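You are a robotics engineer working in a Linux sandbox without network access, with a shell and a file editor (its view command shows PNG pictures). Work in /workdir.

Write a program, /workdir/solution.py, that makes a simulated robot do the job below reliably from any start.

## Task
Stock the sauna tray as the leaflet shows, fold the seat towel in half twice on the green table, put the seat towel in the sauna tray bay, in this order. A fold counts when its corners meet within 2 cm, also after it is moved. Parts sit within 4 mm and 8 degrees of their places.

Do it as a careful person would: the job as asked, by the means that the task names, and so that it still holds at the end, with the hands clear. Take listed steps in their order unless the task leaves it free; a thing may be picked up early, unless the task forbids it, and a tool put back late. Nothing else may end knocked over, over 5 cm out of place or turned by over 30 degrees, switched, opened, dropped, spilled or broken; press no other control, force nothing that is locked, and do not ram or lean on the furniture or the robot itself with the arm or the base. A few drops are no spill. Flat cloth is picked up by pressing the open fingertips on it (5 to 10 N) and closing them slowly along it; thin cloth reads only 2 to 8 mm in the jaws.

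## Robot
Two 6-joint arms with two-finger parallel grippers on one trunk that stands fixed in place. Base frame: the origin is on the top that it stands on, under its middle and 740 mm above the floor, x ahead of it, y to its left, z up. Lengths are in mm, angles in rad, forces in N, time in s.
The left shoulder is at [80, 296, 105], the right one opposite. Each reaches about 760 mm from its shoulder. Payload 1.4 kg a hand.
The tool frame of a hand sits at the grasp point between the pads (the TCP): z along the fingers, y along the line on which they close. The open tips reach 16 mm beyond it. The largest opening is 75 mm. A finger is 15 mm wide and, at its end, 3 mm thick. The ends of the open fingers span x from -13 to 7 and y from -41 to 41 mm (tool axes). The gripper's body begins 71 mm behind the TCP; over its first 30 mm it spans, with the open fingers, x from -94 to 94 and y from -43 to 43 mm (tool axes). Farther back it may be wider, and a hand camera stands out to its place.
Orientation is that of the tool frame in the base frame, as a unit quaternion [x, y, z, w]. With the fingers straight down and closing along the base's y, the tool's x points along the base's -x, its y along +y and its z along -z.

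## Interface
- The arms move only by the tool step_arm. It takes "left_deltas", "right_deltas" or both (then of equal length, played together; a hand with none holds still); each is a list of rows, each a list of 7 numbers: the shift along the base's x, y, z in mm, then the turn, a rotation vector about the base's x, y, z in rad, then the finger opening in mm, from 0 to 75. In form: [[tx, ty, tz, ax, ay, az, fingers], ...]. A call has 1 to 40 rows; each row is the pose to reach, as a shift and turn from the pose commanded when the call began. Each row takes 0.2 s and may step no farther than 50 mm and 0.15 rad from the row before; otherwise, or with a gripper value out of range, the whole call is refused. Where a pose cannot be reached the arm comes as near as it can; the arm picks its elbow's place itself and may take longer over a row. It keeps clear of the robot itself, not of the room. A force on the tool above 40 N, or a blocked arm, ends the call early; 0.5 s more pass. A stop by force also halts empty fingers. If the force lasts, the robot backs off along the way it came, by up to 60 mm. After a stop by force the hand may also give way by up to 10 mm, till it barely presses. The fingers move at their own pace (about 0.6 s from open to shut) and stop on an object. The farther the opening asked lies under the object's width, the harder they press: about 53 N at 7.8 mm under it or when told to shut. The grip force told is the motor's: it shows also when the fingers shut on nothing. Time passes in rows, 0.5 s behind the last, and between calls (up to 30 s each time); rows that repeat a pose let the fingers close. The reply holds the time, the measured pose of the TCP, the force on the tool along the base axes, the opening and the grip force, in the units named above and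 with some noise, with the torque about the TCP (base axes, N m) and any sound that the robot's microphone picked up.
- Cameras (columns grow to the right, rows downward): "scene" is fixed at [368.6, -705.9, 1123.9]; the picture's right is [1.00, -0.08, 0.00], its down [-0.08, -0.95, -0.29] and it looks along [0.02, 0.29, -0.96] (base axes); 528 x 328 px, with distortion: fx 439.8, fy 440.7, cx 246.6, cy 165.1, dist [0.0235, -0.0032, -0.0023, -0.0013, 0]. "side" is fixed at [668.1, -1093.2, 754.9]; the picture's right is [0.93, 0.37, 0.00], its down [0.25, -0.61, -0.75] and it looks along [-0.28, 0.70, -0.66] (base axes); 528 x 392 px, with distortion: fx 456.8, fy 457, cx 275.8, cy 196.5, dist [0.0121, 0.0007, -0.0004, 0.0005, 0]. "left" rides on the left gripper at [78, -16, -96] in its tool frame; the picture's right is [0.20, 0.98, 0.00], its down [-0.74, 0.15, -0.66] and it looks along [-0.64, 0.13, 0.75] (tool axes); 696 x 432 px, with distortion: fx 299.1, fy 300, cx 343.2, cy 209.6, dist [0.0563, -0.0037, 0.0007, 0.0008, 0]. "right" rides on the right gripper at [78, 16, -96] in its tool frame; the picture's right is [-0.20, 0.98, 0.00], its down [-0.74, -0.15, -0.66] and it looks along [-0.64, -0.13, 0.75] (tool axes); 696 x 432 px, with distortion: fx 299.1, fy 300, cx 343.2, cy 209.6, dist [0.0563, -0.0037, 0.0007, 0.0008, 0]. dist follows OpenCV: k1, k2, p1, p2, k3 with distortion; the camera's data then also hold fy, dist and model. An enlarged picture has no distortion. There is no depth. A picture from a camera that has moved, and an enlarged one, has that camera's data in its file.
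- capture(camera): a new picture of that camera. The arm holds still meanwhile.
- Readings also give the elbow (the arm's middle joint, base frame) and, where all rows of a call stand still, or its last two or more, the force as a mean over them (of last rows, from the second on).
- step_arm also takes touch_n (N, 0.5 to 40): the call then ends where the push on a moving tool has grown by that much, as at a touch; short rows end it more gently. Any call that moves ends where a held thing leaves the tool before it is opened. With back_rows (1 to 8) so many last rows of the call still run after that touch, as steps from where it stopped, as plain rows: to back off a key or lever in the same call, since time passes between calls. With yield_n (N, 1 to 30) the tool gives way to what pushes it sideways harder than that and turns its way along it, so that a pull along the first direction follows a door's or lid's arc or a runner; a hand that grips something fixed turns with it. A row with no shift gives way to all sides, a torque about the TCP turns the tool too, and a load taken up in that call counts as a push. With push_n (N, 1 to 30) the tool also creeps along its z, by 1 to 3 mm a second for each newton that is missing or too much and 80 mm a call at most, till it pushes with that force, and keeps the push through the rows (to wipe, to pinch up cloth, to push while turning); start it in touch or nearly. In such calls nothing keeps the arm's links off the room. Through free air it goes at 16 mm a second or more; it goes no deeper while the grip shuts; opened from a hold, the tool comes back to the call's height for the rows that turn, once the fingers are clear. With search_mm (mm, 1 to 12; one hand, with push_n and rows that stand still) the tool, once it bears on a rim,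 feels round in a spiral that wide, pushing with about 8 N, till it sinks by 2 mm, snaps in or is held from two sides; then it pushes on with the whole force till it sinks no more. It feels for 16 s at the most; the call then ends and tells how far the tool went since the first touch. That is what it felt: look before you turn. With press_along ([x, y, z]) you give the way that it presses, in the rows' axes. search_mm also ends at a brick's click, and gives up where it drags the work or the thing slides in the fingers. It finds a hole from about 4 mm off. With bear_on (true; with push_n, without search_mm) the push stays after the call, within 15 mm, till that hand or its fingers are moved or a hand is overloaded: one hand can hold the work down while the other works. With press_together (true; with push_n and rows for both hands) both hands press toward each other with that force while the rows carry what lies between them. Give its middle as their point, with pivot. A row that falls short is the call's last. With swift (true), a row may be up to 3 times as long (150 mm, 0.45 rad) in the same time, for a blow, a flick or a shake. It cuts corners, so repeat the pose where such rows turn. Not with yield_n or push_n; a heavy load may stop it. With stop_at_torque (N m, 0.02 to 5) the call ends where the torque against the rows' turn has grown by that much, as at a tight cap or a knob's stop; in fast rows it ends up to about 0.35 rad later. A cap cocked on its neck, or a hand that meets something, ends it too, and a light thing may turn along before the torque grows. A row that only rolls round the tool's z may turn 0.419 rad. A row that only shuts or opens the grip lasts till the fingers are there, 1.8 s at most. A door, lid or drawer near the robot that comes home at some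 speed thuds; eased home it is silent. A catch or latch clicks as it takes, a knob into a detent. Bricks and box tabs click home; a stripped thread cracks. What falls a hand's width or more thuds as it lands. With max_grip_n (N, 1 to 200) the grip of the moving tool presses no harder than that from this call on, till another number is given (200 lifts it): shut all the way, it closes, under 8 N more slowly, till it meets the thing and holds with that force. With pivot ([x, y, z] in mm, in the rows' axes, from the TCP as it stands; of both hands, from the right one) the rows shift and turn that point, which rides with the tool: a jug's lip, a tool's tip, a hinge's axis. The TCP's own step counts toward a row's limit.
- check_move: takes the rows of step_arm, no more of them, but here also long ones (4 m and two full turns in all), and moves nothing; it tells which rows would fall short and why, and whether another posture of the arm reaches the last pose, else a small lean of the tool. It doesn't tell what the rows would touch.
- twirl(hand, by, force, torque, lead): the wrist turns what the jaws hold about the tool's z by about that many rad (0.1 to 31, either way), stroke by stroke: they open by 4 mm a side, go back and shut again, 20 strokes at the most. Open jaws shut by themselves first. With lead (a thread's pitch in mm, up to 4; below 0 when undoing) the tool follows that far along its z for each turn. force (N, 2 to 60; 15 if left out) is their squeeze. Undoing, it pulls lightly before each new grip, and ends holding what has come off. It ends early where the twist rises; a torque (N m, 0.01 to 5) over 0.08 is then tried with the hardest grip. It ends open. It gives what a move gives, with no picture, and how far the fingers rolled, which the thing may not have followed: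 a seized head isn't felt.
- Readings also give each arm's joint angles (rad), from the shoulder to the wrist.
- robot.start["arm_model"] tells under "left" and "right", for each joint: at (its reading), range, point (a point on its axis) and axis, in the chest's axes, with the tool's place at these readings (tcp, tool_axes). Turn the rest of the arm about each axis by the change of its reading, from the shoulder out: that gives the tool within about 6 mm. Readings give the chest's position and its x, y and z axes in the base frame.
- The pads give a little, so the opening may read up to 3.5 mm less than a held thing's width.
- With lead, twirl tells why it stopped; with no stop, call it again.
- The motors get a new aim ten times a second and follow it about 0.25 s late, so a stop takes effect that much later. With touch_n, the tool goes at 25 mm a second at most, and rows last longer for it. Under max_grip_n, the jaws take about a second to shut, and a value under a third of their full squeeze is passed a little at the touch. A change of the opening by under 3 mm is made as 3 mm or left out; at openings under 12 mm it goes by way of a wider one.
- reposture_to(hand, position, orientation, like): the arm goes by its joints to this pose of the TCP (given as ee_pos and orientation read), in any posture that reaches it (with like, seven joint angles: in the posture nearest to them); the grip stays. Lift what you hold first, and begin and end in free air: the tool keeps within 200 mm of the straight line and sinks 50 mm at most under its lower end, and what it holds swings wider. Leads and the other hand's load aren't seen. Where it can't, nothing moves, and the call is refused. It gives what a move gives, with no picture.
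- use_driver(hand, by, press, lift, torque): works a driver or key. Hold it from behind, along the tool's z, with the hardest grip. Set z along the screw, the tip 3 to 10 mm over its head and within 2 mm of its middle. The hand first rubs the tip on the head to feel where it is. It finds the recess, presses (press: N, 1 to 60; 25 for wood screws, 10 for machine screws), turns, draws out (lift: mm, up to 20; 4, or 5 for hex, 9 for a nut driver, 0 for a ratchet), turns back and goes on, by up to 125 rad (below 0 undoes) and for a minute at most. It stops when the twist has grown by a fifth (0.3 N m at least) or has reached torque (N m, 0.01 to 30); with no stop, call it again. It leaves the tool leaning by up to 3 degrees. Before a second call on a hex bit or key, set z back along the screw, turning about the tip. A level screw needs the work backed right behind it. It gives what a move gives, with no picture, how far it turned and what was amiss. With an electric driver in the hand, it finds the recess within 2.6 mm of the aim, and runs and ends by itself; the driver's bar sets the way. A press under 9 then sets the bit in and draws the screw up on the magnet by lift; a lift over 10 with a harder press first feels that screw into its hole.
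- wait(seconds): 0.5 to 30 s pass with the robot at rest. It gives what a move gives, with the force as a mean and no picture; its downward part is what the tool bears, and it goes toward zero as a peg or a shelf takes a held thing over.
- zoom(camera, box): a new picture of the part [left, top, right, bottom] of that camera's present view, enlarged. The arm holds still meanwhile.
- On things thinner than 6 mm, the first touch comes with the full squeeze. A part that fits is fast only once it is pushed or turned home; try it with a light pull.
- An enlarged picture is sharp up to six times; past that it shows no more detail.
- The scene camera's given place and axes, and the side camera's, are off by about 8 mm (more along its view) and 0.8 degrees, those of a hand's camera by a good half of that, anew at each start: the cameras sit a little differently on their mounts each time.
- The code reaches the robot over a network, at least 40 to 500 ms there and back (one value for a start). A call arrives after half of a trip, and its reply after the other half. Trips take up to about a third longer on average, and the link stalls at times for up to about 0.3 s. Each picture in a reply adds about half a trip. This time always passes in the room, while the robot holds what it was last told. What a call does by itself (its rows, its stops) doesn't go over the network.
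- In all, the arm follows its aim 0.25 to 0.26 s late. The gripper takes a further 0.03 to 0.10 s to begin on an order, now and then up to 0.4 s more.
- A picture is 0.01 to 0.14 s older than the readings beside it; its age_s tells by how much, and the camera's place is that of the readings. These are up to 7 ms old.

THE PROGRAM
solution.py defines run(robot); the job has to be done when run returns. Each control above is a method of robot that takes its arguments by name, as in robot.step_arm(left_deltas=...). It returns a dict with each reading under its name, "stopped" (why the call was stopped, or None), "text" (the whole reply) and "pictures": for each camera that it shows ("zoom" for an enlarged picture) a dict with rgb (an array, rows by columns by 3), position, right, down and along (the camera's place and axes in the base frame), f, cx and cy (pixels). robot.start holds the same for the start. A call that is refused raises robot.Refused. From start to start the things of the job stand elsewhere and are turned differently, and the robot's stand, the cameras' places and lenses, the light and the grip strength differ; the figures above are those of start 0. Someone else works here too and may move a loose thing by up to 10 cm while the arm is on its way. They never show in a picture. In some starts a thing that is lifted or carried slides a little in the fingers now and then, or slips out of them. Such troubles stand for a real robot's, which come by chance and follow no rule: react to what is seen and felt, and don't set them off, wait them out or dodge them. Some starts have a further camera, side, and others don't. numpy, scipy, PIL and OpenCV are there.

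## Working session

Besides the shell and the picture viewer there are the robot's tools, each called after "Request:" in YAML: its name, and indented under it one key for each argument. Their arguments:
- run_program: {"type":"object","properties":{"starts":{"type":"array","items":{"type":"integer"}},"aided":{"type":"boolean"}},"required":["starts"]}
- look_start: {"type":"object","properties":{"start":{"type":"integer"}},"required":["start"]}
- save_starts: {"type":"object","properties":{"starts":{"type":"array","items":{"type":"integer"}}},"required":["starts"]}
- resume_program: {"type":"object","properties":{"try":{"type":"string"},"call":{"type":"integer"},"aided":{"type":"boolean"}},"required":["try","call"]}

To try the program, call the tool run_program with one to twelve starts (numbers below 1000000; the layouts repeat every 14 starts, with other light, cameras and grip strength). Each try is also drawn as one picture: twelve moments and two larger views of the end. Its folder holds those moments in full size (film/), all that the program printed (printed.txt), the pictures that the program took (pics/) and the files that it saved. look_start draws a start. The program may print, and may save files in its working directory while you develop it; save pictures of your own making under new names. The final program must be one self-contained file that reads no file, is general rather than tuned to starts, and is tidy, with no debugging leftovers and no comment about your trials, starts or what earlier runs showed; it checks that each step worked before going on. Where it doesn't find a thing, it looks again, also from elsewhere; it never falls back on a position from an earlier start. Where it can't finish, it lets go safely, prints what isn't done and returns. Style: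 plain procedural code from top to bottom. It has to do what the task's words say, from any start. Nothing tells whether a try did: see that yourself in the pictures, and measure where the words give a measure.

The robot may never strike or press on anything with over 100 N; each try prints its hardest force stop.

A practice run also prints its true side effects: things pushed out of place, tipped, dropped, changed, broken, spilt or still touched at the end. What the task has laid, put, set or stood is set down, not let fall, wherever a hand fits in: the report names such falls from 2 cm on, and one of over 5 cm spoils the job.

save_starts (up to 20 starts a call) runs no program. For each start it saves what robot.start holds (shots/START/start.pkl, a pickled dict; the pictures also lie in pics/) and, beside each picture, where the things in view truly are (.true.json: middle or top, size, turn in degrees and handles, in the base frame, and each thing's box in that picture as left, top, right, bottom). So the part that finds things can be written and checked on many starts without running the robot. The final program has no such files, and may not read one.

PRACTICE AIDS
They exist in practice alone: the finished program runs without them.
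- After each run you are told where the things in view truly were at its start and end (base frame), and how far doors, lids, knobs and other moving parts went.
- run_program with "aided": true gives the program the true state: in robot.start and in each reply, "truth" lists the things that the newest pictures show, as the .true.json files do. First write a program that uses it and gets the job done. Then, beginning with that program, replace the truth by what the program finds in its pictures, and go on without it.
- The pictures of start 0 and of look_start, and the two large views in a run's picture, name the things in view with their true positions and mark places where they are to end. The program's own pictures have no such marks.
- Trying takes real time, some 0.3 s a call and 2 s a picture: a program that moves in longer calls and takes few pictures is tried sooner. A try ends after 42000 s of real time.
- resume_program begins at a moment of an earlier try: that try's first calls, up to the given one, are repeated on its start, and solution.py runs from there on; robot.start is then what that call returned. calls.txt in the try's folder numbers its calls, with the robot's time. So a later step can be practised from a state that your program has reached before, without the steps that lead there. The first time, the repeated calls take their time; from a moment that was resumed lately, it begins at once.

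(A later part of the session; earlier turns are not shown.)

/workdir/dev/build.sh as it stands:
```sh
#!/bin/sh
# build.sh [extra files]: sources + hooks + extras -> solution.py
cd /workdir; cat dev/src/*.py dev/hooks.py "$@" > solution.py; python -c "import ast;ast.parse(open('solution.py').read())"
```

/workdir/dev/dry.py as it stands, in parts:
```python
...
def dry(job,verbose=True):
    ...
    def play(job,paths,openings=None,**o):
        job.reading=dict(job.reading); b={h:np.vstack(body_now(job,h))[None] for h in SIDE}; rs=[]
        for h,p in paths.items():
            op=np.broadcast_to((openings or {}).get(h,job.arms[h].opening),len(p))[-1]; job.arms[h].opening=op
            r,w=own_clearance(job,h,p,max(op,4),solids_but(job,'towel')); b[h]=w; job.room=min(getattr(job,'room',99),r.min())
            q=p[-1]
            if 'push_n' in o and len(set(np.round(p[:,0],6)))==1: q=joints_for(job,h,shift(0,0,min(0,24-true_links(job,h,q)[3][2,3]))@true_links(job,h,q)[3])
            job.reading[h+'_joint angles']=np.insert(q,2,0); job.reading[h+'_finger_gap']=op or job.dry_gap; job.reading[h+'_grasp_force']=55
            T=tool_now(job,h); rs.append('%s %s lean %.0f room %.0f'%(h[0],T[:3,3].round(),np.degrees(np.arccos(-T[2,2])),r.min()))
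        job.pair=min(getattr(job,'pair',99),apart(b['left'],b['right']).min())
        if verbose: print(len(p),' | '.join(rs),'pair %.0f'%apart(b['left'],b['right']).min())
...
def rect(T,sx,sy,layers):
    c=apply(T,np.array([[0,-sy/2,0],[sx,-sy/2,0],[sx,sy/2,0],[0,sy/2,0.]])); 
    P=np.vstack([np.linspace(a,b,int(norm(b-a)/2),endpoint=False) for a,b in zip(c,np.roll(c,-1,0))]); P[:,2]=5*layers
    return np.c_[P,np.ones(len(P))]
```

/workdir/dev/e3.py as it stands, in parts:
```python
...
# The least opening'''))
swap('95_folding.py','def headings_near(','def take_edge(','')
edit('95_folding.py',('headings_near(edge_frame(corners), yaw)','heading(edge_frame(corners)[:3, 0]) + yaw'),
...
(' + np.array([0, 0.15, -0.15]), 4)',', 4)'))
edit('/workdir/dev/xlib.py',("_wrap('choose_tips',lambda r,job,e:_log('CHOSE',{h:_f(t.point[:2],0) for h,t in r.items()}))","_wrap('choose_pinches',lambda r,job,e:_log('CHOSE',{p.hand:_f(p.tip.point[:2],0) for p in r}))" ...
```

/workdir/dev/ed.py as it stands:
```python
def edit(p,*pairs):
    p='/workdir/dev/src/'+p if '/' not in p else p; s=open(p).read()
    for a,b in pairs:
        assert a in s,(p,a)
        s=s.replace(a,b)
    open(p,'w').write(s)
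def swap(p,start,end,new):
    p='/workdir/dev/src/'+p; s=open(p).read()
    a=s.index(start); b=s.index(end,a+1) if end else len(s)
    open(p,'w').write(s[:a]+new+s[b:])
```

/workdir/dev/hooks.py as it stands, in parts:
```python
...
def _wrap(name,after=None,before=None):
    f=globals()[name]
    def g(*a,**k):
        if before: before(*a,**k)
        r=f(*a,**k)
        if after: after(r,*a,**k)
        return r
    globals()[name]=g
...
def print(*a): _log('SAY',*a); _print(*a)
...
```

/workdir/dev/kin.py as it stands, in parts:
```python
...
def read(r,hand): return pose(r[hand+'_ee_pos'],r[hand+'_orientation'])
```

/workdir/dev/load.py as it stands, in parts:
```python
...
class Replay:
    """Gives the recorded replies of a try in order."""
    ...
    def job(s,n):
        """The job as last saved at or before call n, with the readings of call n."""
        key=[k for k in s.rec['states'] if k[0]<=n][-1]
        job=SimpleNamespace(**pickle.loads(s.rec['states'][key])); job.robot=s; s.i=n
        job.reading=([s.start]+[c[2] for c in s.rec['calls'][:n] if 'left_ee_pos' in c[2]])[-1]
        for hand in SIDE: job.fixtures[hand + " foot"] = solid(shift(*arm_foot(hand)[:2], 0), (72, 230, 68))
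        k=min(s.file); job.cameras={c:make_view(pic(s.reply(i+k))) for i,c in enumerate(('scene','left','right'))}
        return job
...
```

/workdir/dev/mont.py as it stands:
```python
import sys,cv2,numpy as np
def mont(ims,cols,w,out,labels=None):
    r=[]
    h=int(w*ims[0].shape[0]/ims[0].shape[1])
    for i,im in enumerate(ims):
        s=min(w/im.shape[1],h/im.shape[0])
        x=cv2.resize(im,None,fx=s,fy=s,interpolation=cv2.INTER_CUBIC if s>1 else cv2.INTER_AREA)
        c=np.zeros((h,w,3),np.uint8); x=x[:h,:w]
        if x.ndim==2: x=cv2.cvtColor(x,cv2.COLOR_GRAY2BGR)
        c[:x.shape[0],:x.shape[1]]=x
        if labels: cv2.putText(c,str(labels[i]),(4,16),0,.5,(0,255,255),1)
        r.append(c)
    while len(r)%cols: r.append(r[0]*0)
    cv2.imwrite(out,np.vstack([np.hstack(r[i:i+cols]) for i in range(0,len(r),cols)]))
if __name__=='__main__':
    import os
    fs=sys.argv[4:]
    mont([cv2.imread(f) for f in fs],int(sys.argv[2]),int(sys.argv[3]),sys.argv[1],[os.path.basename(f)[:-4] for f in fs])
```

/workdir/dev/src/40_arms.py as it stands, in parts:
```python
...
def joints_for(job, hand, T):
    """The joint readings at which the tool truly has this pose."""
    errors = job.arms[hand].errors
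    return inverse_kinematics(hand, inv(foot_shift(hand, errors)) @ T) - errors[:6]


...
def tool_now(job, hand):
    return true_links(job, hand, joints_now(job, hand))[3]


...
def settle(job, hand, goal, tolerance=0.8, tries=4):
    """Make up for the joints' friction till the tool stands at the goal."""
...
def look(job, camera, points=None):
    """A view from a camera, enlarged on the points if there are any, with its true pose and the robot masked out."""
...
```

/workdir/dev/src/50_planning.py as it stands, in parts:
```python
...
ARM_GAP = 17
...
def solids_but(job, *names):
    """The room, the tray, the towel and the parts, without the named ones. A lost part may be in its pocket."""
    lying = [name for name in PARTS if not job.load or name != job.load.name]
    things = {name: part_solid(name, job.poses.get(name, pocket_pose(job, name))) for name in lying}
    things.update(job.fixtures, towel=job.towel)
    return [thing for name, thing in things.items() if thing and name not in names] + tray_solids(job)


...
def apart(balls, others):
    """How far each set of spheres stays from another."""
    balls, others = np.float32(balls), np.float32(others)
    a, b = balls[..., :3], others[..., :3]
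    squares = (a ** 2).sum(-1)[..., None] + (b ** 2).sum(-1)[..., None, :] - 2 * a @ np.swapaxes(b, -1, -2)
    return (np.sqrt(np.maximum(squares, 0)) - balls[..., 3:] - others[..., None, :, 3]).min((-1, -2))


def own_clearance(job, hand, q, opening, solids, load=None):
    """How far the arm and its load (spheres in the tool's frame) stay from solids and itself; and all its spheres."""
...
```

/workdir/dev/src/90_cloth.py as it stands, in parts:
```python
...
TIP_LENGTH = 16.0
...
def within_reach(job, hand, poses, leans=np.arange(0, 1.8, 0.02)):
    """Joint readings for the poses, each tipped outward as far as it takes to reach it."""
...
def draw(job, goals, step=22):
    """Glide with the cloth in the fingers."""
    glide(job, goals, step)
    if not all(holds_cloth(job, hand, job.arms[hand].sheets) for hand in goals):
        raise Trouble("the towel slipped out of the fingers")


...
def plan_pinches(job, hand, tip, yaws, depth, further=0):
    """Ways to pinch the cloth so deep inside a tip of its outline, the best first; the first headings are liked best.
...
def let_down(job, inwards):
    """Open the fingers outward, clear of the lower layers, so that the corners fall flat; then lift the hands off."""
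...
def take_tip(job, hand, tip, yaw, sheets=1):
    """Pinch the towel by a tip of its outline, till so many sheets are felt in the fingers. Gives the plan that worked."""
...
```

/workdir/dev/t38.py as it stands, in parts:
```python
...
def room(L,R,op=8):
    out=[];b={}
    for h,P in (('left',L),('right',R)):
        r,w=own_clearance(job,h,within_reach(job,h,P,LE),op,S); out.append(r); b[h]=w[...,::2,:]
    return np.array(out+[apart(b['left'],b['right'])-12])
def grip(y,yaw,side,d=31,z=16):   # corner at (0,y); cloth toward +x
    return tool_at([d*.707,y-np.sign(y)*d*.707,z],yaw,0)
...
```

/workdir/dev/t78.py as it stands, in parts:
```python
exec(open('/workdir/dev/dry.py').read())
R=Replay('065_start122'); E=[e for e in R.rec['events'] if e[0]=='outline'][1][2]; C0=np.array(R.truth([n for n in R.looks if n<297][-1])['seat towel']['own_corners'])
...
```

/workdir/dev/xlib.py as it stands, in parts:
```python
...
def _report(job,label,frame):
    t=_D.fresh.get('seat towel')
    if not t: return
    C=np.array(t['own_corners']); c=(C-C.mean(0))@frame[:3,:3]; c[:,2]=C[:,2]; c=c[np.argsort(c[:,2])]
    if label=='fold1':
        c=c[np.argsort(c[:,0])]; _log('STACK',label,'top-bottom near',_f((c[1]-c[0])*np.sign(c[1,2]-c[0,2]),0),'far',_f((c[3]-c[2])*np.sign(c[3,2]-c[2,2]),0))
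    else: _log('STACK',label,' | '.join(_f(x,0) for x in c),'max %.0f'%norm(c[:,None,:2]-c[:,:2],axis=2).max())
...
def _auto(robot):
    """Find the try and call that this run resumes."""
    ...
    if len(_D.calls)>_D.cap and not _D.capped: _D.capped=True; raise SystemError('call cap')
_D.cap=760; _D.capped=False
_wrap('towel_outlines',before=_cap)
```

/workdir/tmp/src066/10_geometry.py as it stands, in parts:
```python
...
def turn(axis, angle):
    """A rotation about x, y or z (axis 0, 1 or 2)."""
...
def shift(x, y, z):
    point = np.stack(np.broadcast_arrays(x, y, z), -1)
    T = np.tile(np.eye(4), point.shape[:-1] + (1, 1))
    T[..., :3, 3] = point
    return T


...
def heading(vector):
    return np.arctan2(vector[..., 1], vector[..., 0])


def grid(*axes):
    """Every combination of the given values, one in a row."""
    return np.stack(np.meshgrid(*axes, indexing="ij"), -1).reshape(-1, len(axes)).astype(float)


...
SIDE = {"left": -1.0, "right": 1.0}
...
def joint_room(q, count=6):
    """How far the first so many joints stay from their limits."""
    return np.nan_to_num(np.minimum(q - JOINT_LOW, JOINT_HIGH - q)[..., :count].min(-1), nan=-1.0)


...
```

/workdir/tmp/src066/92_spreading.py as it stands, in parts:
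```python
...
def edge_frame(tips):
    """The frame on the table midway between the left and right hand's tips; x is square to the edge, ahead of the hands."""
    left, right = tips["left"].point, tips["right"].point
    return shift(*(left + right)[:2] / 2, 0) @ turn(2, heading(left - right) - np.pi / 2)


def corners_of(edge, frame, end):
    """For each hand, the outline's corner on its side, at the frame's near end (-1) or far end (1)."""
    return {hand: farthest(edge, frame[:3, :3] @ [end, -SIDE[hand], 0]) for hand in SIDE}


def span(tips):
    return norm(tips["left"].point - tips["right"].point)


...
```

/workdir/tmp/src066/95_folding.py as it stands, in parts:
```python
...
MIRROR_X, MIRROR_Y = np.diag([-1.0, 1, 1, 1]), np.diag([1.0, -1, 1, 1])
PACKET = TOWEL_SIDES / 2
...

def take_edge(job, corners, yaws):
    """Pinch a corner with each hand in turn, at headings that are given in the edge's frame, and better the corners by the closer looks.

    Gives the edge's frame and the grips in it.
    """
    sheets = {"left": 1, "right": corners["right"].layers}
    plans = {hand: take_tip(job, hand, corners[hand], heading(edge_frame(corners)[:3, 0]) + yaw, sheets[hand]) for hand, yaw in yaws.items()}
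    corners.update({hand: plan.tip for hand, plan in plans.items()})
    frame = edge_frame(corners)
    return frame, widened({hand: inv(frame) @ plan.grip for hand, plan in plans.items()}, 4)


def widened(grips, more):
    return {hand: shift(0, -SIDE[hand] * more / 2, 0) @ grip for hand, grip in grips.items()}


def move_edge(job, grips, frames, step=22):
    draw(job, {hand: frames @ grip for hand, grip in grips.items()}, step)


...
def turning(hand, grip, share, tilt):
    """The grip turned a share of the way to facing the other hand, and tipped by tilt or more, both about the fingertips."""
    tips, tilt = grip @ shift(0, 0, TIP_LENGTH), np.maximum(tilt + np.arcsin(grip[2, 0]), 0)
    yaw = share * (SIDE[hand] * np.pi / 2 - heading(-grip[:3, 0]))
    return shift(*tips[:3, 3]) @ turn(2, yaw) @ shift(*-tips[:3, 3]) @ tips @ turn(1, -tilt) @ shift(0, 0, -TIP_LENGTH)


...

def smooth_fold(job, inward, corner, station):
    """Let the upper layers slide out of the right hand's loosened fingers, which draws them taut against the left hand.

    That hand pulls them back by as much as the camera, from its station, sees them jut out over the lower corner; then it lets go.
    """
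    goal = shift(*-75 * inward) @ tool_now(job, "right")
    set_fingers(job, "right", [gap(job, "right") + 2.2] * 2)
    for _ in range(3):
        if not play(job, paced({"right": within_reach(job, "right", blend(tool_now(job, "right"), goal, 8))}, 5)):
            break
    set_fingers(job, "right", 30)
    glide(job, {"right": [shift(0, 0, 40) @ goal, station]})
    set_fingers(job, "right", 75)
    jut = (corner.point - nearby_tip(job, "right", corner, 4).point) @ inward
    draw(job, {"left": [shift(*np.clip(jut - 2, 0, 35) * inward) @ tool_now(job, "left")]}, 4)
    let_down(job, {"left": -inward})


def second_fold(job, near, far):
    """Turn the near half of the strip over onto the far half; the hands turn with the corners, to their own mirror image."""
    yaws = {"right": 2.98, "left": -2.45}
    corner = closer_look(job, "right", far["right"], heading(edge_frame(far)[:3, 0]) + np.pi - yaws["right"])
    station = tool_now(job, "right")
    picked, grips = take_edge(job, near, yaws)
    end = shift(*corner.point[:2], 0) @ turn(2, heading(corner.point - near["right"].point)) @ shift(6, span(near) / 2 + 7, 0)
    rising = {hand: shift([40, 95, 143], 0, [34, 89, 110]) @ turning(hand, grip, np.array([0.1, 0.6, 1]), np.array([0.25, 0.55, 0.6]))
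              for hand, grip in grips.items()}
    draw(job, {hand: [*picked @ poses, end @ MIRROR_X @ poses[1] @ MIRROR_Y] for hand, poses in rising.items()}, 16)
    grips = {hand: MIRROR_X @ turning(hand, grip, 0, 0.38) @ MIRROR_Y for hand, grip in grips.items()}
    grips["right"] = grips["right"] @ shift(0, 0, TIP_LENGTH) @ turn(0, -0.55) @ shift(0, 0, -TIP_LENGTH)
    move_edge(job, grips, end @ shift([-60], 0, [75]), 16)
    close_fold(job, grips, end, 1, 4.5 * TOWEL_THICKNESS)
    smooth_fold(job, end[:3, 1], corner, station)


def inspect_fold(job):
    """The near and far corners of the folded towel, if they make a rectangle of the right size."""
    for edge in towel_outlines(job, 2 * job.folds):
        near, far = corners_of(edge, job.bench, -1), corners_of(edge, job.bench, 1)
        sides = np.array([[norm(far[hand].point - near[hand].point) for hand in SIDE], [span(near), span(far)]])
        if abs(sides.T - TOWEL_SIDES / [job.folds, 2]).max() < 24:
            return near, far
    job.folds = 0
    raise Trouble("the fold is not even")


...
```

```bash
cd /workdir && cat dev/hooks.py dev/load.py
```

```text
# ================= dev hooks
import pickle as _pk, time as _tm, traceback as _tb, functools as _ft
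_NAMES={'pumice stone':'pumice stone','nail brush':'nail brush','soap':'tar soap bar','sand timer':'sauna sand timer','tar bottle':'tar shampoo bottle','birch bottle':'birch scent bottle','honey bottle':'sauna honey bottle','lotion bottle':'lotion bottle'}
_D=SimpleNamespace(calls=[],events=[],truth={},fresh={},job=None,t=0,lines=[],states={})
def _f(x,n=1): return ' '.join(('%%.%df'%n)%v for v in np.ravel(x))
def _log(*a):
    s='%d t%.0f '%(len(_D.calls),_D.t)+' '.join(map(str,a)); _D.lines.append(s)
def _trim():
    try:
        import ctypes; ctypes.CDLL(None).malloc_trim(0)
    except Exception: pass
class _Robot:
    def __init__(s,robot): s.robot=robot; s.start=robot.start; s.Refused=robot.Refused
    def __getattr__(s,name):
        def call(**kw):
            _trim()
            r=getattr(s.robot,name)(**kw)
            keep={k:v for k,v in r.items() if k!='pictures'}
            keep['pictures']={c:{k:v for k,v in p.items() if k!='rgb'} for c,p in (r.get('pictures') or {}).items()}
            _D.calls.append((name,kw,keep)); _D.t=r.get('t',_D.t)
            if r.get('truth') is not None and r.get('pictures'):
                _D.fresh={t['name']:t for t in r['truth']}; _D.truth.update(_D.fresh)
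            if name=='step_arm':
                opts={k:v for k,v in kw.items() if 'deltas' not in k and k!='press_along'}
                for h in SIDE:
                    if h+'_deltas' in kw:
                        _log('  step',h[0],len(kw[h+'_deltas']),'d',_f(kw[h+'_deltas'][-1][:3]),'at',_f(r[h+'_ee_pos'],0),'F',_f(r[h+'_force'],0),'gap',r[h+'_finger_gap'],r[h+'_grasp_force'],opts or '',(r['stopped'] or '')[:90])
            return r
        return call
def _name(thing): return 'tray' if thing is TRAY else 'leaflet' if thing is LEAFLET else [n for n,p in PARTS.items() if p is thing][0]
def _wrap(name,after=None,before=None):
    f=globals()[name]
    def g(*a,**k):
        if before: before(*a,**k)
        r=f(*a,**k)
        if after: after(r,*a,**k)
        return r
    globals()[name]=g
def _after_look(v,job,camera,points=None): v.call=len(_D.calls); v.camera=camera; _D.events.append(('look',v.call,camera,v.pose.copy(),v.scale,np.packbits(v.hidden)))
def _after_locate(r,view,thing,expected,doubt):
    n=_name(thing); t=_D.fresh.get(_NAMES.get(n,'sauna tray' if n=='tray' else '')); err=''
    if t: err='err '+_f(middle_of(thing,r.pose)-t['centre'])
    d=to_vector(inv(expected)@r.pose)
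    _D.events.append(('locate',view.call,n,expected,doubt,r,np.packbits(view.hidden),view.floor))
    _log('  locate',view.call,view.camera,n,'col %.2f share %.2f'%(r.colour,r.share),'moved',_f(d[:3]),'|',_f(np.degrees(d[3:])),err)
_wrap('look',_after_look); _wrap('locate',_after_locate)
_wrap('fit_edges',lambda r,view,thing,*a: setattr(_D,'share',r[2]))
def _after_fit(r,job,s,hand='right'): _log(' fit','share %.2f'%_D.share,hand,r[1],len(s),_f(np.degrees(job.arms[hand].errors[:6])),'|',_f(job.arms[hand].errors[6:12]),'tray',_f(r[0][:2,3]))
_wrap('fit_arm',_after_fit)
def _after_plan(p,job,name):
    G=p.grasp; _log('PLAN',p.name,'pocket' if p.pocket else 'relay','%.0f t%d h%d w%d'%(p.score,np.degrees(np.arctan2(-G[2,0],-G[2,2])),G[2,3],p.width))
_wrap('plan_step',_after_plan)
def _after_tray(r,job):
    _D.events.append(('tray',len(_D.calls),r)); name=job.load and job.load.name
    if name: _log(' tray',_f((r-job.tray)[:3,3]),'foot',_f((inv(r@shift(*PARTS[name].pocket,30))@load_pose(job))[:3,3]),'tilt',_f(np.degrees(to_vector(inv(r)@load_pose(job))[3:])))
_wrap('see_tray',_after_tray)
def _before_held(job,*a,**k): _D.held=job.load.held.copy()
def _after_held(view,job,*a,**k):
    view=SimpleNamespace(call=len(_D.calls))
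    name=job.load.name; pose=load_pose(job); t=_D.fresh.get(_NAMES[name]); d=to_vector(job.load.held@inv(_D.held))
    _D.events.append(('locate',view.call,name,tool_now(job,'right')@_D.held,None,SimpleNamespace(pose=pose)))
    _log('  held',view.call,name,'moved',_f(d[:3]),'|',_f(np.degrees(d[3:])),'err',_f(middle_of(PARTS[name],pose)-t['centre']) if t else '')
_wrap('see_load',_after_held,_before_held)
_D.tip=None
def _before_tip(job,seat,side): _D.tip=job.tray@seat; _D.trace=[]; _D.held0=job.load.held.copy()
def _after_tip(r,job,seat,side):
    _log('TIP',job.load.name,_f(side[:2]),'depth %.1f'%r,'dz %.1f'%((load_pose(job)-tool_now(job,'right')@_D.held0)[2,3]),'|'.join(_D.trace[-4:])); _D.tip=None
_wrap('tip_in',_after_tip,_before_tip)
def _after_play(r,job,*a,**k):
    if _D.tip is not None and job.load: _D.trace.append(_f((inv(_D.tip)@load_pose(job))[:3,3]*[1,1,-1]+[0,0,25],0)+' F%.0f'%job.reading['right_force'][2]+('*' if r else ''))
_wrap('play',_after_play)
_wrap('seat_merits',lambda r,job,name,tray:_log('seated',name,_f(r,2)))
_print=print
def print(*a): _log('SAY',*a); _print(*a)
def _snap(label):
    def f(job,*a,**k):
        _log(label.upper(),*[x for x in a if isinstance(x,str)])
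        _D.states[len(_D.calls),label]=_pk.dumps({k:v for k,v in vars(job).items() if k not in('robot','cameras','reading')})
    return f
for _n in ('survey','calibrate','stock','look_over','take','set_down','insert','let_go','find_parts','recover'): _wrap(_n,before=_snap(_n))
_wrap('match_arms',lambda r,job,s:_log('match',r,_f(np.degrees(job.arms['left'].errors[:6])),'|',_f(job.arms['left'].errors[6:12])))
def _towel():
    t=_D.fresh.get('seat towel')
    return 'TRUE '+' | '.join(_f(c,0) for c in t['own_corners'])+' open %s'%t.get('lies_open') if t and 'own_corners' in t else ''
def _after_outline(edge,job,views,*a):
    hand=' '.join('%s%d'%(v.camera[0],v.call) for v in views)
    _D.events.append(('outline',len(_D.calls),edge)); _log(' outline',hand,len(edge),_towel())
_wrap('towel_outline',_after_outline)
def _after_corner(c,edge,*a):
    _D.events.append(('corner',len(_D.calls),c)); t=_D.fresh.get('seat towel'); err=''
    if t and 'own_corners' in t:
        d=c.point-np.array(t['own_corners']); i=norm(d,axis=1).argmin(); err='true#%d err %s'%(i,_f(d[i]))
    _log(' corner',_f(c.point[:2],0),'square' if c.square else 'BLUNT','%.0f'%np.degrees(np.arccos(c.edges[0]@c.edges[1])),'runs',c.runs,err)
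_wrap('farthest',_after_corner); _wrap('tips_of',lambda r,e:[_after_corner(c,e) for c in r[:6]])
def _peek(job,label='',at=(290,-20,0),size=330):
    look(job,'scene',grid([at[0]-size,at[0]+size],[at[1]-size,at[1]+size],[0])); _log('PEEK',label,_towel())
for _n in ('pinch','release','take_tip','place_frames','spread','stretch','lay_out','let_down','first_fold','second_fold','smooth_fold','inspect_fold','stow','fold_towel','prepare_desk','free_hands'):
    if _n in globals(): _wrap(_n,before=_snap(_n))
_wrap('pinch',lambda r,job,p:_log('PINCHED',p.hand,gap(job,p.hand),_f((tool_now(job,p.hand)-p.poses[-1])[:3,3]),'yaw %.0f'%np.degrees(heading(p.poses[-1][:3,1])-np.pi/2),'lean %.0f'%np.degrees(np.arccos(min(1,-p.poses[-1][2,2])))))
_wrap('find_mount',lambda r,job,h:_log('MOUNT',h,'share %.2f'%_D.share,_f(job.arms[h].mount[:3,3])))
_wrap('begin',lambda job,robot: setattr(_D,'job',job))
def _resume(robot,folder,n):
    rec=_pk.load(open('/workdir/runs/'+folder+'/rec.pkl','rb'))
    key=[k for k in rec['states'] if k[0]<=n][-1]
    job=SimpleNamespace(**_pk.loads(rec['states'][key])); job.robot=robot; _D.job=job
    _D.calls+=[('old',{},{'pictures':{}})]*n; _D.states[n,'resume']=rec['states'][key]
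    job.cameras={c:make_view(robot.capture(camera=c)['pictures'][c]) for c in ('scene','left','right')}
    job.reading=robot.wait(seconds=0.5)
    for h in SIDE: job.arms[h].opening=0 if job.reading[h+'_grasp_force']>10 else min(75,job.reading[h+'_finger_gap'])
    return job
_run0=run
def run(robot):
    t0=_tm.process_time()
    try: globals().get("_main",_run0)(_Robot(robot))
    except Exception:
        _log('CRASH',' < '.join(l.strip().replace('File "solution.py", line ','') for l in _tb.format_exc().split('\n')[::-1] if l and (', line' in l or l[0]!=' ') and ' in g' not in l)); _print(_tb.format_exc().strip().split('\n')[-1])
    _log('END cpu %.0f rss %d'%(_tm.process_time()-t0,__import__('resource').getrusage(0).ru_maxrss/1024),len(_D.job.stocked)); _print(_D.lines[-1])
    open('log.txt','w').write('\n'.join(_D.lines)+'\n')
    _pk.dump({'start':{k:v for k,v in robot.start.items() if k!='pictures'},'calls':_D.calls,'events':_D.events,'states':_D.states},open('rec.pkl','wb'))
import glob,pickle,sys,json,time
sys.path.insert(0,'/workdir/dev')
for _f in sorted(glob.glob('/workdir/dev/src/*.py')): exec(compile(open(_f).read(),_f,'exec'))
from mont import mont
np.set_printoptions(precision=2,suppress=True,linewidth=170)
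NAMES={'pumice stone':'pumice stone','nail brush':'nail brush','soap':'tar soap bar','sand timer':'sauna sand timer','tar bottle':'tar shampoo bottle','birch bottle':'birch scent bottle','honey bottle':'sauna honey bottle','lotion bottle':'lotion bottle'}
TRUE_TRAY=shift(502,-502,0)@turn(2,-np.pi/4)
def true_pose(t):
    return shift(*t['centre'])@turn(2,np.radians(t['yaw']))@turn(0,-np.radians(t['tilt']))@shift(0,0,-t['size'][2]/2)
def bgr(v): return np.clip(v.rgb[:,:,::-1],0,255).astype(np.uint8).copy()
def dots(im,u,c=(0,0,255),r=1):
    for p in np.reshape(u,(-1,2)):
        if abs(p).max()<5000: cv2.circle(im,(int(p[0]*16),int(p[1]*16)),r*12,c,-1,cv2.LINE_AA,4)
def pic(r): return list(r['pictures'].values())[0]
DATA=sorted(glob.glob('/workdir/runs/009_*/log.pkl'))
def truth_job(s):
    S=pickle.load(open(f'/workdir/shots/{s}/start.pkl','rb'));tr={}
    for f in glob.glob(f'/workdir/shots/{s}/**/*.true.json',recursive=True):
        d=json.load(open(f));tr.update({t['name']:t for t in (d if isinstance(d,list) else d['things'])})
    job=SimpleNamespace(reading=S,arms={},poses={},fixtures={},tray=TRUE_TRAY,rng=np.random.default_rng(0),truth=tr)
    for h in SIDE: job.arms[h]=SimpleNamespace(errors=np.zeros(15),mount=inv(links(h,joints_now(job,h))[3])@make_view(S['pictures'][h]).pose,opening=75.)
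    job.fixtures.update(trunk=solid(np.eye(4),(110,110,110),55),mast=solid(np.eye(4),(60,60,2000),30))
    for hand in SIDE: job.fixtures[hand + " foot"] = solid(shift(*arm_foot(hand)[:2], 0), (72, 230, 68))
    job.fixtures['wall']=solid(shift(332,332,-100)@turn(2,-np.pi/4)@shift(0,200,0),(4000,400,2000))
    lf=tr.get('leaflet',{'centre':[730,-230],'yaw':-45});job.leaflet=shift(*lf['centre'][:2],0)@turn(2,np.radians(lf['yaw']))@shift(0,-96.5,0)@turn(0,LEAFLET_LEAN)
    job.fixtures['leaflet']=solid(job.leaflet@shift(0,40,-30),LEAFLET.size+[0,80,30])
    job.stocked=[];job.barred=[];job.hints=[];job.load=None;job.towel=solid(shift(*tr['seat towel']['centre'][:2],0),(190,190,55),95)
    job.table=apply(shift(375,-191,0)@turn(2,-np.pi/4),np.array([[-640,-340,0],[640,-340,0],[640,340,0],[-640,340,0.]]))[:,:2]
    for n in PARTS:
        if NAMES[n] in tr: job.poses[n]=true_pose(tr[NAMES[n]])
    return job
class Replay:
    """Gives the recorded replies of a try in order."""
    class Refused(Exception): pass
    def __init__(s,folder,at=0):
        s.folder='/workdir/runs/'+folder; s.rec=pickle.load(open(s.folder+'/rec.pkl','rb')); s.start=s.rec['start']; s.i=at
        s.files={int(f.split('/')[-1].split('_')[0]):f for f in glob.glob(s.folder+'/pics/*.png')}
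        mine=[i+1 for i,c in enumerate(s.rec['calls']) if c[2]['pictures']]
        s.file=dict(zip(mine,[s.files[k] for k in sorted(s.files) if k>0][-len(mine):]))
        s.looks={e[1]:e for e in s.rec['events'] if e[0]=='look'}
    def reply(s,n):
        r=dict(s.rec['calls'][n-1][2]); r['pictures']={c:dict(p,rgb=cv2.imread(s.file[n])[:,:,::-1]) for c,p in r['pictures'].items()}
        return r
    def __getattr__(s,name):
        def call(**kw):
            s.i+=1
            if s.i>len(s.rec['calls']) or s.rec['calls'][s.i-1][0]!=name: raise EOFError((s.i,name))
            return s.reply(s.i)
        return call
    def view(s,n):
        v=make_view(pic(s.reply(n))); e=s.looks[n]; v.pose=e[3]; v.scale=e[4]; v.call=n; v.camera=e[2]
        v.hidden=np.unpackbits(e[5])[:v.hidden.size].reshape(v.hidden.shape); return v
    def truth(s,n): return {t['name']:t for t in s.rec['calls'][n-1][2].get('truth') or []}
    def job(s,n):
        """The job as last saved at or before call n, with the readings of call n."""
        key=[k for k in s.rec['states'] if k[0]<=n][-1]
        job=SimpleNamespace(**pickle.loads(s.rec['states'][key])); job.robot=s; s.i=n
        job.reading=([s.start]+[c[2] for c in s.rec['calls'][:n] if 'left_ee_pos' in c[2]])[-1]
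        for hand in SIDE: job.fixtures[hand + " foot"] = solid(shift(*arm_foot(hand)[:2], 0), (72, 230, 68))
        k=min(s.file); job.cameras={c:make_view(pic(s.reply(i+k))) for i,c in enumerate(('scene','left','right'))}
        return job
    def overlay(s,n):
        v=s.view(n); im=bgr(v)
        for e in s.rec['events']:
            if e[0]=='locate' and e[1]==n:
                th={'tray':TRAY,'leaflet':LEAFLET,**PARTS}[e[2]]
                dots(im,project(v,apply(e[3],outline(v,th,e[3])[::3,:3])),(255,255,0))
                dots(im,project(v,apply(e[5].pose,outline(v,th,e[5].pose)[:,:3])),(0,0,255))
            if e[0]=='tray' and e[1]==n: dots(im,project(v,apply(e[2],TRAY.edges[:,:3])),(0,255,0))
        cv2.drawContours(im,cv2.findContours(v.hidden,cv2.RETR_LIST,cv2.CHAIN_APPROX_NONE)[0],-1,(255,0,255),1)
        return im
def draw_solids(im,v,job):
    for t in solids_but(job):
        P=project(v,apply(inv(t.inverse),grid([-1,1],[-1,1],[-1,1])*np.minimum(t.half,[900,900,3000])))
        if t.half[2]>500: P=project(v,apply(inv(t.inverse),grid([-1,1],[-1,1],[0,1])*[min(t.half[0],600),t.half[1],100]-[0,0,inv(t.inverse)[2,3]]))
        cv2.polylines(im,[cv2.convexHull(np.int32(np.clip(P,-3000,3000)))],True,(0,255,255),1)
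    cv2.polylines(im,[np.int32(project(v,np.c_[job.table,np.zeros(len(job.table))]))],True,(255,128,0),1)
    return im
```

```bash
cd /workdir && cat dev/src/15_body.py; sed -n 1,110p dev/src/50_planning.py; grep -H "PLACE_FRAMES" runs/070*/log.txt | cut -c1-140
```

```text
def spheres(start, end, count):
    """Rows of centre and radius along a line."""
    return np.linspace(start, end, count, dtype=float)


def moved(T, balls):
    centres = apply(T, balls[:, :3])
    return np.concatenate([centres, np.broadcast_to(balls[:, 3:], centres.shape[:-1] + (1,))], -1)


def hand_spheres(hand, opening):
    """The convex pieces of a hand in its tool frame, each as rows of centre and radius."""
    slices = [(14, -8, 2, 3), (4, -16, 3, 3), (-8, -27, 5, 4), (-22, -39, 7, 4), (-38, -56, 10, 4), (-55, -82, 13, 4)]
    finger = [spheres((7 - r, opening / 2 + r, z, r), (back + r, opening / 2 + r, z, r), n) for z, back, r, n in slices]
    fingers = [np.vstack(rows) * [1, side, 1, 1] for side in (-1, 1) for rows in (finger[:4], finger[3:])]
    rail = np.c_[grid(np.linspace(-82, -7, 4), np.linspace(-31, 31, 4), [-82]), np.full(16, 15)]
    motor = np.vstack([spheres((-44, 0, -112, 32), (-44, 0, -170, 38), 4), spheres((-80, -14, -108, 17), (-80, 14, -108, 17), 2)])
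    camera = np.array([[86, 17 * SIDE[hand], -110, 20.0]])
    return fingers + [rail, motor, camera, spheres((-10, 0, -125, 8), (75, 14 * SIDE[hand], -122, 8), 7)]


# Upper arm, forearm and wrist in their own frames, and the foot that they stand on.
LINK_SPHERES = [np.vstack([[0, 0, 0, 54], np.c_[grid([0], [-14, 14], np.linspace(38, UPPER_ARM, 7)), np.full(14, 33)]]),
                np.vstack([spheres((0, 0, 0, 45), (60, 0, 60, 42), 3), spheres((100, 0, 60, 38), (245, 0, 60, 40), 5)]),
                np.vstack([spheres((0, 0, 0, 40), (65, 0, -WRIST_DROP, 40), 4), [[25, 0, -WRIST_DROP, 38]]])]
FOOT_SPHERES = spheres((0, 0, -75, 55), (0, 0, 0, 55), 3)


# ---------------------------------------------------------------- keeping clear

# The robot lets its arms come no closer to each other than this.
ARM_GAP = 17


def solid(pose, size, radius=0.0):
    """A box with rounded upright edges that stands on the pose."""
    return SimpleNamespace(inverse=inv(pose @ shift(0, 0, size[2] / 2)).astype(np.float32),
                           half=np.float32(size) / 2, radius=np.float32(radius))


def part_solid(name, pose):
    part = PARTS[name]
    return solid(pose, part.size, part.size[0] / 2 if part.round else 2)


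def pocket_pose(job, name):
    return job.tray @ shift(*PARTS[name].pocket, TRAY_FLOOR)


def tray_solids(job):
    """The block with the pockets and the three walls of the bay."""
    width, depth, top = TRAY_SIZE
    wall, block = (width - BAY_SIZE[0]) / 2, depth / 2 + BAY_MIDDLE[1] - BAY_SIZE[1] / 2
    boxes = [(0, (block - depth) / 2, width, block), (0, (depth - wall) / 2, width, wall),
             ((width - wall) / 2, 0, wall, depth), ((wall - width) / 2, 0, wall, depth)]
    return [solid(job.tray @ shift(x, y, 0), (*size, top)) for x, y, *size in boxes]


def ground(job, points):
    """The height of table, bay or pocket block under the points."""
    flat = (points[..., :2] - job.tray[:2, 3]) @ job.tray[:2, :2]
    in_bay = (abs(flat - BAY_MIDDLE) < np.array(BAY_SIZE) / 2).all(-1)
    return np.where(in_bay, TRAY_FLOOR, TRAY_SIZE[2] * (abs(flat) < np.array(TRAY_SIZE[:2]) / 2).all(-1))


def solids_but(job, *names):
    """The room, the tray, the towel and the parts, without the named ones. A lost part may be in its pocket."""
    lying = [name for name in PARTS if not job.load or name != job.load.name]
    things = {name: part_solid(name, job.poses.get(name, pocket_pose(job, name))) for name in lying}
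    things.update(job.fixtures, towel=job.towel)
    return [thing for name, thing in things.items() if thing and name not in names] + tray_solids(job)


def distance(balls, solids):
    """How far each set of spheres stays from the solids."""
    centres = balls[..., :3].reshape(-1, 3).astype(np.float32)
    nearest = np.full(len(centres), 200, np.float32)
    for thing in solids:
        x, y, z = abs(thing.inverse[:3, :3] @ centres.T + thing.inverse[:3, 3:]) - thing.half[:, None]
        x, y = x + thing.radius, y + thing.radius
        flat = np.sqrt(np.maximum(x, 0) ** 2 + np.maximum(y, 0) ** 2) + np.minimum(np.maximum(x, y), 0) - thing.radius
        outside = np.sqrt(np.maximum(flat, 0) ** 2 + np.maximum(z, 0) ** 2)
        nearest = np.minimum(nearest, outside + np.minimum(np.maximum(flat, z), 0))
    return (nearest.reshape(balls.shape[:-1]) - balls[..., 3]).min(-1)


def apart(balls, others):
    """How far each set of spheres stays from another."""
    balls, others = np.float32(balls), np.float32(others)
    a, b = balls[..., :3], others[..., :3]
    squares = (a ** 2).sum(-1)[..., None] + (b ** 2).sum(-1)[..., None, :] - 2 * a @ np.swapaxes(b, -1, -2)
    return (np.sqrt(np.maximum(squares, 0)) - balls[..., 3:] - others[..., None, :, 3]).min((-1, -2))


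def own_clearance(job, hand, q, opening, solids, load=None):
    """How far the arm and its load (spheres in the tool's frame) stay from solids and itself; and all its spheres."""
    upper, fore, wrist, tool = true_links(job, hand, np.nan_to_num(q))
    fingers = moved(tool, np.vstack(hand_spheres(hand, opening) + ([] if load is None else [load])))
    base = moved(upper, LINK_SPHERES[0])
    arm = np.concatenate([fingers, moved(fore, LINK_SPHERES[1]), moved(wrist, LINK_SPHERES[2])], -2)
    return np.min([distance(arm, solids), 2 * distance(base[..., 1:, :], solids),
                   apart(fingers, base[..., LINK_SPHERES[0][:, 2] < 180, :]) - 2,
                   apart(fingers, moved(shift(*arm_foot(hand)), FOOT_SPHERES)) + 3,
                   400 * joint_room(q)], 0), np.concatenate([arm, base], -2)


def clearance(job, hand, q, opening, solids, load=None):
    """How far the arm and its load stay from everything, in each posture."""
    other, rooms = np.vstack(body_now(job, OTHER[hand])[4:]), []
    for block in np.array_split(q.reshape(-1, 6), q.size // 3000 + 1):
        room, whole = own_clearance(job, hand, block, opening, solids, load)
        floor = np.minimum(ground(job, whole[:, 0]), TRAY_FLOOR)
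        bulk = whole[:, (whole[:1, :, 3] > 12).any(0) | (np.arange(whole.shape[1]) % 7 == 0)]
        rooms.append(np.min([room, (whole[..., 2] - whole[..., 3]).min(-1) + 6 - floor, apart(bulk, other) - ARM_GAP], 0))
    return np.concatenate(rooms).reshape(q.shape[:-1])


def stations(path):
    """Postures along a joint path, closer together near its ends, and about how far the tool has gone at each."""
    along = 350 * np.r_[0, np.cumsum(norm(np.diff(path, axis=0) * [1, 1, 1, 0.7, 0.7, 0.4], axis=1))] + np.linspace(0, 1, len(path))
    near = np.minimum([0, 4, 10, 19, 32], along[-1] * np.arange(5) / 26)
    at = np.r_[near, np.linspace(near[-1], along[-1] - near[-1], 22)[1:-1], along[-1] - near[::-1]]
    return np.c_[np.stack([np.interp(at, along, joint) for joint in path.T], 1), at]


def route(job, hand, start, goal, opening, solids, load=None):
    """A joint path that bends round whatever stands between two postures."""
    share = np.linspace(0, 1, 41)
    line = start + np.sin(share[:, None] * np.pi / 2) ** 2 * (goal - start)
    bends = np.sin(np.pi * np.outer(share, [1, 2, 3]))
    ends = clearance(job, hand, line[[0, -1]], opening, solids, load)
    if ends[1] < -3:
        raise Trouble(f"no room for the {hand} arm at its goal")
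    rng, best = np.random.default_rng(0), np.zeros((3, 6))
    for attempt, spread in enumerate([0, 0.06, 0.12, 0.08, 0.04, 0.03] + [0.3, 0.15, 0.08, 0.04] * 5):
        weights = best * rng.uniform(0.7, 1, (50 if spread else 1, 1, 1))
runs/070_start146/log.txt:342 t712 PLACE_FRAMES
runs/070_start147/log.txt:303 t466 PLACE_FRAMES
runs/070_start148/log.txt:814 t906 PLACE_FRAMES
runs/070_start149/log.txt:313 t520 PLACE_FRAMES
runs/070_start150/log.txt:628 t1096 PLACE_FRAMES
runs/070_start151/log.txt:285 t529 PLACE_FRAMES
runs/070_start152/log.txt:394 t713 PLACE_FRAMES
runs/070_start153/log.txt:316 t556 PLACE_FRAMES
```

```bash
cd /workdir && cat > dev/t101.py <<'EOF'
exec(open('/workdir/dev/dry.py').read())
R=Replay('070_start147'); job=R.job(390); dry(job,False)
B=job.bench
edge=rect(B,335,190,2); edge[:,:3]+=B[:3,1]*95
near,far=corners_of(edge,B,-1),corners_of(edge,B,1)
print({h:near[h].point for h in SIDE},{h:far[h].point for h in SIDE})
F=edge_frame(near); y0=heading(F[:3,0])
L=plan_pinches(job,'left',near['left'],[y0-2.45],36)[0]; Rr=plan_pinches(job,'right',near['right'],[y0+np.pi/2],36,21)[0]
print(L.score,Rr.score)
def body(h,T,g): 
    r,b=own_clearance(job,h,within_reach(job,h,T)[None],g,solids_but(job)); return r[0],b
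for share,tilt in [(0,0),(0,0.3),(0,0.6),(0.5,0.6),(1,0.6),(1,0.8),(-0.8,0)]:
    rl,bl=body('left',F@turning('left',inv(F)@L.poses[-1],share,tilt),5); o=[]
    for t in (0,0.1,0.2,0.3,0.4,0.5,0.6):
        d=[]
        for P,g in ((shift(0,0,45)@Rr.poses[0],75),(shift(0,0,100)@Rr.poses[0],75),(Rr.poses[0],75),(Rr.poses[-1],5)):
            rr,br=body('right',F@turning('right',inv(F)@P,0,t),g); d.append(apart(bl,br).min())
        o.append('%4.0f'%min(d))
    print(share,tilt,'room %.0f'%rl,' '.join(o))
print(ARM_GAP)
E=edge_frame(far); g=MIRROR_X@inv(F)@Rr.poses[-1]@MIRROR_Y
for lean in (-0.6,-0.3,0,0.3,0.55):
    G=g@shift(0,0,16)@turn(0,lean)@shift(0,0,-16); T=E@shift(0,0,20)@G
    print(lean,G[:3,2],body('right',T,5)[0],joint_room(joints_for(job,'right',T)))
EOF
python dev/t101.py
```

```text
{'left': array([207.93,  66.9 ,  10.  ]), 'right': array([ 127., -105.,   10.])} {'left': array([511.02, -75.79,  10.  ]), 'right': array([ 430.09, -247.69,   10.  ])}
6.0 6.0
0 0 room 58  -59  -47  -29   -8   13   34   46
0 0.3 room 20  -12    8   26   37   48   61   73
0 0.6 room -97    4   22   42   61   74   86   99
0.5 0.6 room 94    1   19   37   56   67   79   90
1 0.6 room 79  -11   10   31   48   61   73   82
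1 0.8 room 93   12   32   52   67   80   92  102
-0.8 0 room -244   -2   15   33   52   72   88   98
17
-0.6 [-0.8   0.   -0.61] 34.769928929833505 -1.0
-0.3 [-0.58  0.   -0.81] 37.18045854085723 -0.45751951110521505
0 [-0.31  0.   -0.95] 30.65770721435547 0.016183544489321466
0.3 [-0.02  0.   -1.  ] 59.680213928222656 0.364589370224881
0.55 [ 0.23  0.   -0.97] 81.08657836914062 0.6233725424136983
```

```bash
cd /workdir && cp -r dev/src dev/src_070 && cd dev && python - <<'EOF'
from ed import *
swap('95_folding.py','def take_edge(','def widened(','''def take_edge(job, corners, yaws):
    """Pinch a corner with each hand in turn, at headings that are given in the edge's frame, and better the corners by the closer looks.

    The left hand leans back to make room for the right. Gives the edge's frame and the grips in it.
    """
    ahead = heading(edge_frame(corners)[:3, 0])
    plans = {"left": take_tip(job, "left", corners["left"], ahead + yaws["left"])}
    draw(job, {"left": [shift(0, 0, 5) @ turning("left", plans["left"].grip, 0, 0.3)]}, 10)
    plans["right"] = take_tip(job, "right", corners["right"], ahead + yaws["right"], corners["right"].layers)
    corners.update({hand: plan.tip for hand, plan in plans.items()})
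    frame = edge_frame(corners)
    return frame, widened({hand: inv(frame) @ plan.grip for hand, plan in plans.items()}, 4)


''')
swap('95_folding.py','def smooth_fold(','def inspect_fold(','''def second_fold(job, near, far):
    """Turn the near half of the strip over onto the far half; the hands turn with the corners, to their own mirror image.

    The right hand's fingers close along the strip, so that its two layers go round the fold without slack.
    That hand lets go last, over the lower corner as its own camera then sees it.
    """
    picked, grips = take_edge(job, near, {"left": -2.45, "right": np.pi / 2})
    corner = far["right"]
    beside = turn(2, heading(corner.point - near["right"].point)) @ shift(3, span(near) / 2 + 2, 0)
    end, arc = shift(*corner.point[:2], 0) @ beside, np.array([[0.28, 0.66, 1], [0, 0, 0], [0.24, 0.62, 0.77]])
    turned = {"left": turning("left", grips["left"], np.array([0.1, 0.6, 1]), np.array([0.35, 0.55, 0.6])), "right": grips["right"]}
    rising = {hand: shift(*arc * (PACKET[0] - grip[0, 3])) @ turned[hand] for hand, grip in grips.items()}
    rising["right"] = rising["right"] @ shift(0, 0, TIP_LENGTH) @ turn(0, [-0.1, -0.25, -0.25]) @ shift(0, 0, -TIP_LENGTH)
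    draw(job, {hand: [*picked @ poses, end @ MIRROR_X @ poses[1] @ MIRROR_Y] for hand, poses in rising.items()}, 16)
    grips["left"] = turning("left", grips["left"], 0, 0.38)
    grips["right"] = grips["right"] @ shift(0, 0, TIP_LENGTH) @ turn(0, -0.25) @ shift(0, 0, -TIP_LENGTH)
    grips = {hand: MIRROR_X @ grip @ MIRROR_Y for hand, grip in grips.items()}
    move_edge(job, grips, end @ shift([-55, -28], 0, [68, 48]), 14)
    corner = nearby_tip(job, "right", corner, 2)
    move_edge(job, grips, shift(*corner.point[:2], [34, 23]) @ beside, 6)
    let_down(job, {"left": end[:3, :3] @ [-1, -1, 0]})
    corner = nearby_tip(job, "right", corner, 2)
    settle(job, "right", shift(*corner.point[:2], 23) @ beside @ grips["right"], 1.5, 2)
    let_down(job, {"right": -end[:3, 0]})


''')
EOF
grep -n "def shift" -A8 src/10_geometry.py; grep -n "def turn" -A10 src/10_geometry.py; grep -n "^SIDE" src/*.py
cat > t102.py <<'EOF'
exec(open('/workdir/dev/dry.py').read())
R=Replay('070_start147'); job=R.job(390); dry(job,True); job.dry_gap=5
B=job.bench
edge=rect(B,335,190,2); edge[:,:3]+=B[:3,1]*95
near,far=corners_of(edge,B,-1),corners_of(edge,B,1)
def nearby_tip(job,hand,tip,layers): print('LOOK',hand,(inv(B)@tool_now(job,hand))[:3,3]); return tip
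second_fold(job,near,far)
print(job.room,job.pair)
EOF
python t102.py
```

```text
30:def shift(x, y, z):
31-    point = np.stack(np.broadcast_arrays(x, y, z), -1)
32-    T = np.tile(np.eye(4), point.shape[:-1] + (1, 1))
33-    T[..., :3, 3] = point
34-    return T
35-
36-
37-def to_pose(vector):
38-    """The pose for a shift and a rotation vector."""
18:def turn(axis, angle):
19-    """A rotation about x, y or z (axis 0, 1 or 2)."""
20-    angle = np.asarray(angle, float)
21-    i, j = (axis + 1) % 3, (axis + 2) % 3
22-    T = np.zeros(angle.shape + (4, 4))
23-    T[..., axis, axis] = T[..., 3, 3] = 1
24-    T[..., i, i] = T[..., j, j] = np.cos(angle)
25-    T[..., j, i] = np.sin(angle)
26-    T[..., i, j] = -np.sin(angle)
27-    return T
28-
src/10_geometry.py:76:SIDE = {"left": -1.0, "right": 1.0}
22 l [212.  63. 124.] lean 6 room 70 pair 238
3 l [212.  63.  64.] lean 6 room 65 pair 242
LOOK left [  5.48 188.22  63.62]
4 l [213.  62.  33.] lean 6 room 58 pair 256
8 l [213.  62.  24.] lean 6 room 58 pair 256
4 l [213.  62.  24.] lean 6 room 58 pair 254
11 l [217.  46.  23.] lean 18 room 58 pair 254
3 l [218.  41.  25.] lean 18 room 58 pair 257
10 l [223.  41.  24.] lean 25 room 20 pair 259
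35 r [132. -84. 125.] lean 13 room 41 pair 44
2 r [132. -84.  65.] lean 13 room 17 pair 33
LOOK right [-4.66 20.71 64.75]
4 r [144. -88.  34.] lean 12 room 24 pair 24
8 r [144. -88.  24.] lean 12 room 31 pair 24
4 r [144. -88.  24.] lean 12 room 27 pair 26
11 r [167. -98.  23.] lean 22 room 18 pair 24
3 r [ 171. -101.   25.] lean 22 room 19 pair 25
33 l [401. -35. 109.] lean 39 room 19 | r [ 327. -174.  101.] lean 12 room 27 pair 27
18 l [460. -65.  67.] lean 36 room 34 | r [ 378. -198.   70.] lean 12 room 82 pair 42
LOOK right [267.04  22.44  69.66]
12 l [485. -77.  42.] lean 39 room 33 | r [ 403. -210.   45.] lean 12 room 79 pair 46
4 l [504. -70.  49.] lean 42 room 35 pair 40
6 l [500. -39. 107.] lean 42 room 45 pair 57
LOOK right [295.04  22.44  44.66]
4 r [ 422. -219.   49.] lean 12 room 61 pair 81
5 r [ 421. -229.  118.] lean 12 room 58 pair 85
17.364431381225586 23.704453
```

```bash
cd /workdir/dev && python - <<'EOF'
from ed import *
edit('95_folding.py',('''    draw(job, {"left": [shift(0, 0, 5) @ turning("left", plans["left"].grip, 0, 0.3)]}, 10)
''','''    if span(corners) < 250:
        draw(job, {"left": [shift(0, 0, 5) @ turning("left", plans["left"].grip, 0.1, 0.33)]}, 10)
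'''),('The left hand leans back to make room for the right.','On a short edge the left hand leans back to make room.'))
edit('/workdir/dev/xlib.py',('_D.cap=760','_D.cap=1100'))
EOF
cat > x10.py <<'EOF'

def _corner_pics(job,point):
    look(job,'right',point+grid([-50,50],[-50,50],[0,25])); _report(job,'now',job.bench)
_wrap('let_down',lambda r,job,inw:_corner_pics(job,tool_now(job,'right')[:3,3]*[1,1,0]+job.bench[:3,:3]@[15,-10,0]))
def _main(robot):
    job=_auto(robot); job.folds=1
    second_fold(job,*inspect_fold(job))
    job.folds=2
    inspect_fold(job)
EOF
python t102.py | tail -1; cd .. && sh dev/build.sh dev/xlib.py dev/x10.py; python dev/names.py; sed -n '386,392p' runs/070_start147/calls.txt; sed -n '374,380p' runs/070_start151/calls.txt
```

```text
15.542388916015625 26.589256
unused ['run'] twice ['i'] lines 2455
386 619.3 s step_arm
387 623.9 s step_arm
388 626.1 s step_arm
389 626.1 s capture
390 626.2 s zoom
391 630.9 s step_arm
392 633.1 s step_arm
374 713.2 s step_arm
375 718.0 s step_arm
376 720.4 s step_arm
377 720.6 s capture
378 721.1 s zoom
379 722.4 s step_arm
380 727.2 s step_arm
```

Request:
resume_program:
  try: "070_start147"
  call: 390
  aided: true

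```text
start 147: the program ran to its end; ended at 635 s after 10 calls; force stops 0; side effects: none; picture: runs/071_start147/film.png
truly, at the start (base frame, mm): tar shampoo bottle middle [359.0, -279.0, 57.0], turned 29.0 degrees; lotion bottle middle [349.0, -385.0, 52.0], turned -66.0 degrees; birch scent bottle middle [234.0, -344.0, 49.0], turned -147.0 degrees; sauna honey bottle middle [148.0, -348.0, 40.0], turned -157.0 degrees; tar soap bar middle [287.0, -465.0, 35.0], turned 36.0 degrees; sauna sand timer middle [446.0, -292.0, 9.0], turned -32.0 degrees; nail brush middle [223.0, -458.0, 43.0], turned 60.0 degrees; pumice stone middle [261.0, -387.0, 38.0], turned 59.0 degrees; seat towel middle [279.0, -169.0, 21.0], its own corners [[249.0, -160.0, 3.0], [154.0, -158.0, 5.0], [246.0, -286.0, 5.0], [402.0, -49.0, 3.0]], 30% lying open; green table top [375.0, -191.0, 0.0], turned -45.0 degrees; sauna tray bay top [541.0, -463.0, 5.0], turned -45.0 degrees; sauna tray middle [502.0, -502.0, 15.0], turned -45.0 degrees
truly, at the end (base frame, mm): tar shampoo bottle middle [466.0, -675.0, 63.0], turned -2.0 degrees; lotion bottle middle [331.0, -539.0, 58.0], turned -96.0 degrees; birch scent bottle middle [421.0, -630.0, 55.0], turned 18.0 degrees; sauna honey bottle middle [378.0, -585.0, 46.0], turned 95.0 degrees; tar soap bar middle [506.0, -627.0, 41.0], turned -45.0 degrees; sauna sand timer middle [459.0, -581.0, 71.0], turned -45.0 degrees; nail brush middle [418.0, -540.0, 49.0], turned -45.0 degrees; pumice stone middle [374.0, -498.0, 44.0], turned 135.0 degrees; seat towel middle [315.0, -113.0, 6.0], its own corners [[131.0, -133.0, 16.0], [436.0, -264.0, 10.0], [432.0, -263.0, 3.0], [122.0, -138.0, 3.0]], 52% lying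 open; green table top [375.0, -191.0, 0.0], turned -45.0 degrees; sauna tray bay top [541.0, -463.0, 5.0], turned -45.0 degrees
resuming 070_start147 (np.float64(1.0944607643293986), 388)
<run_path>.Trouble: the towel is not to be seen
398 t635 END cpu 1 rss 200 8
```

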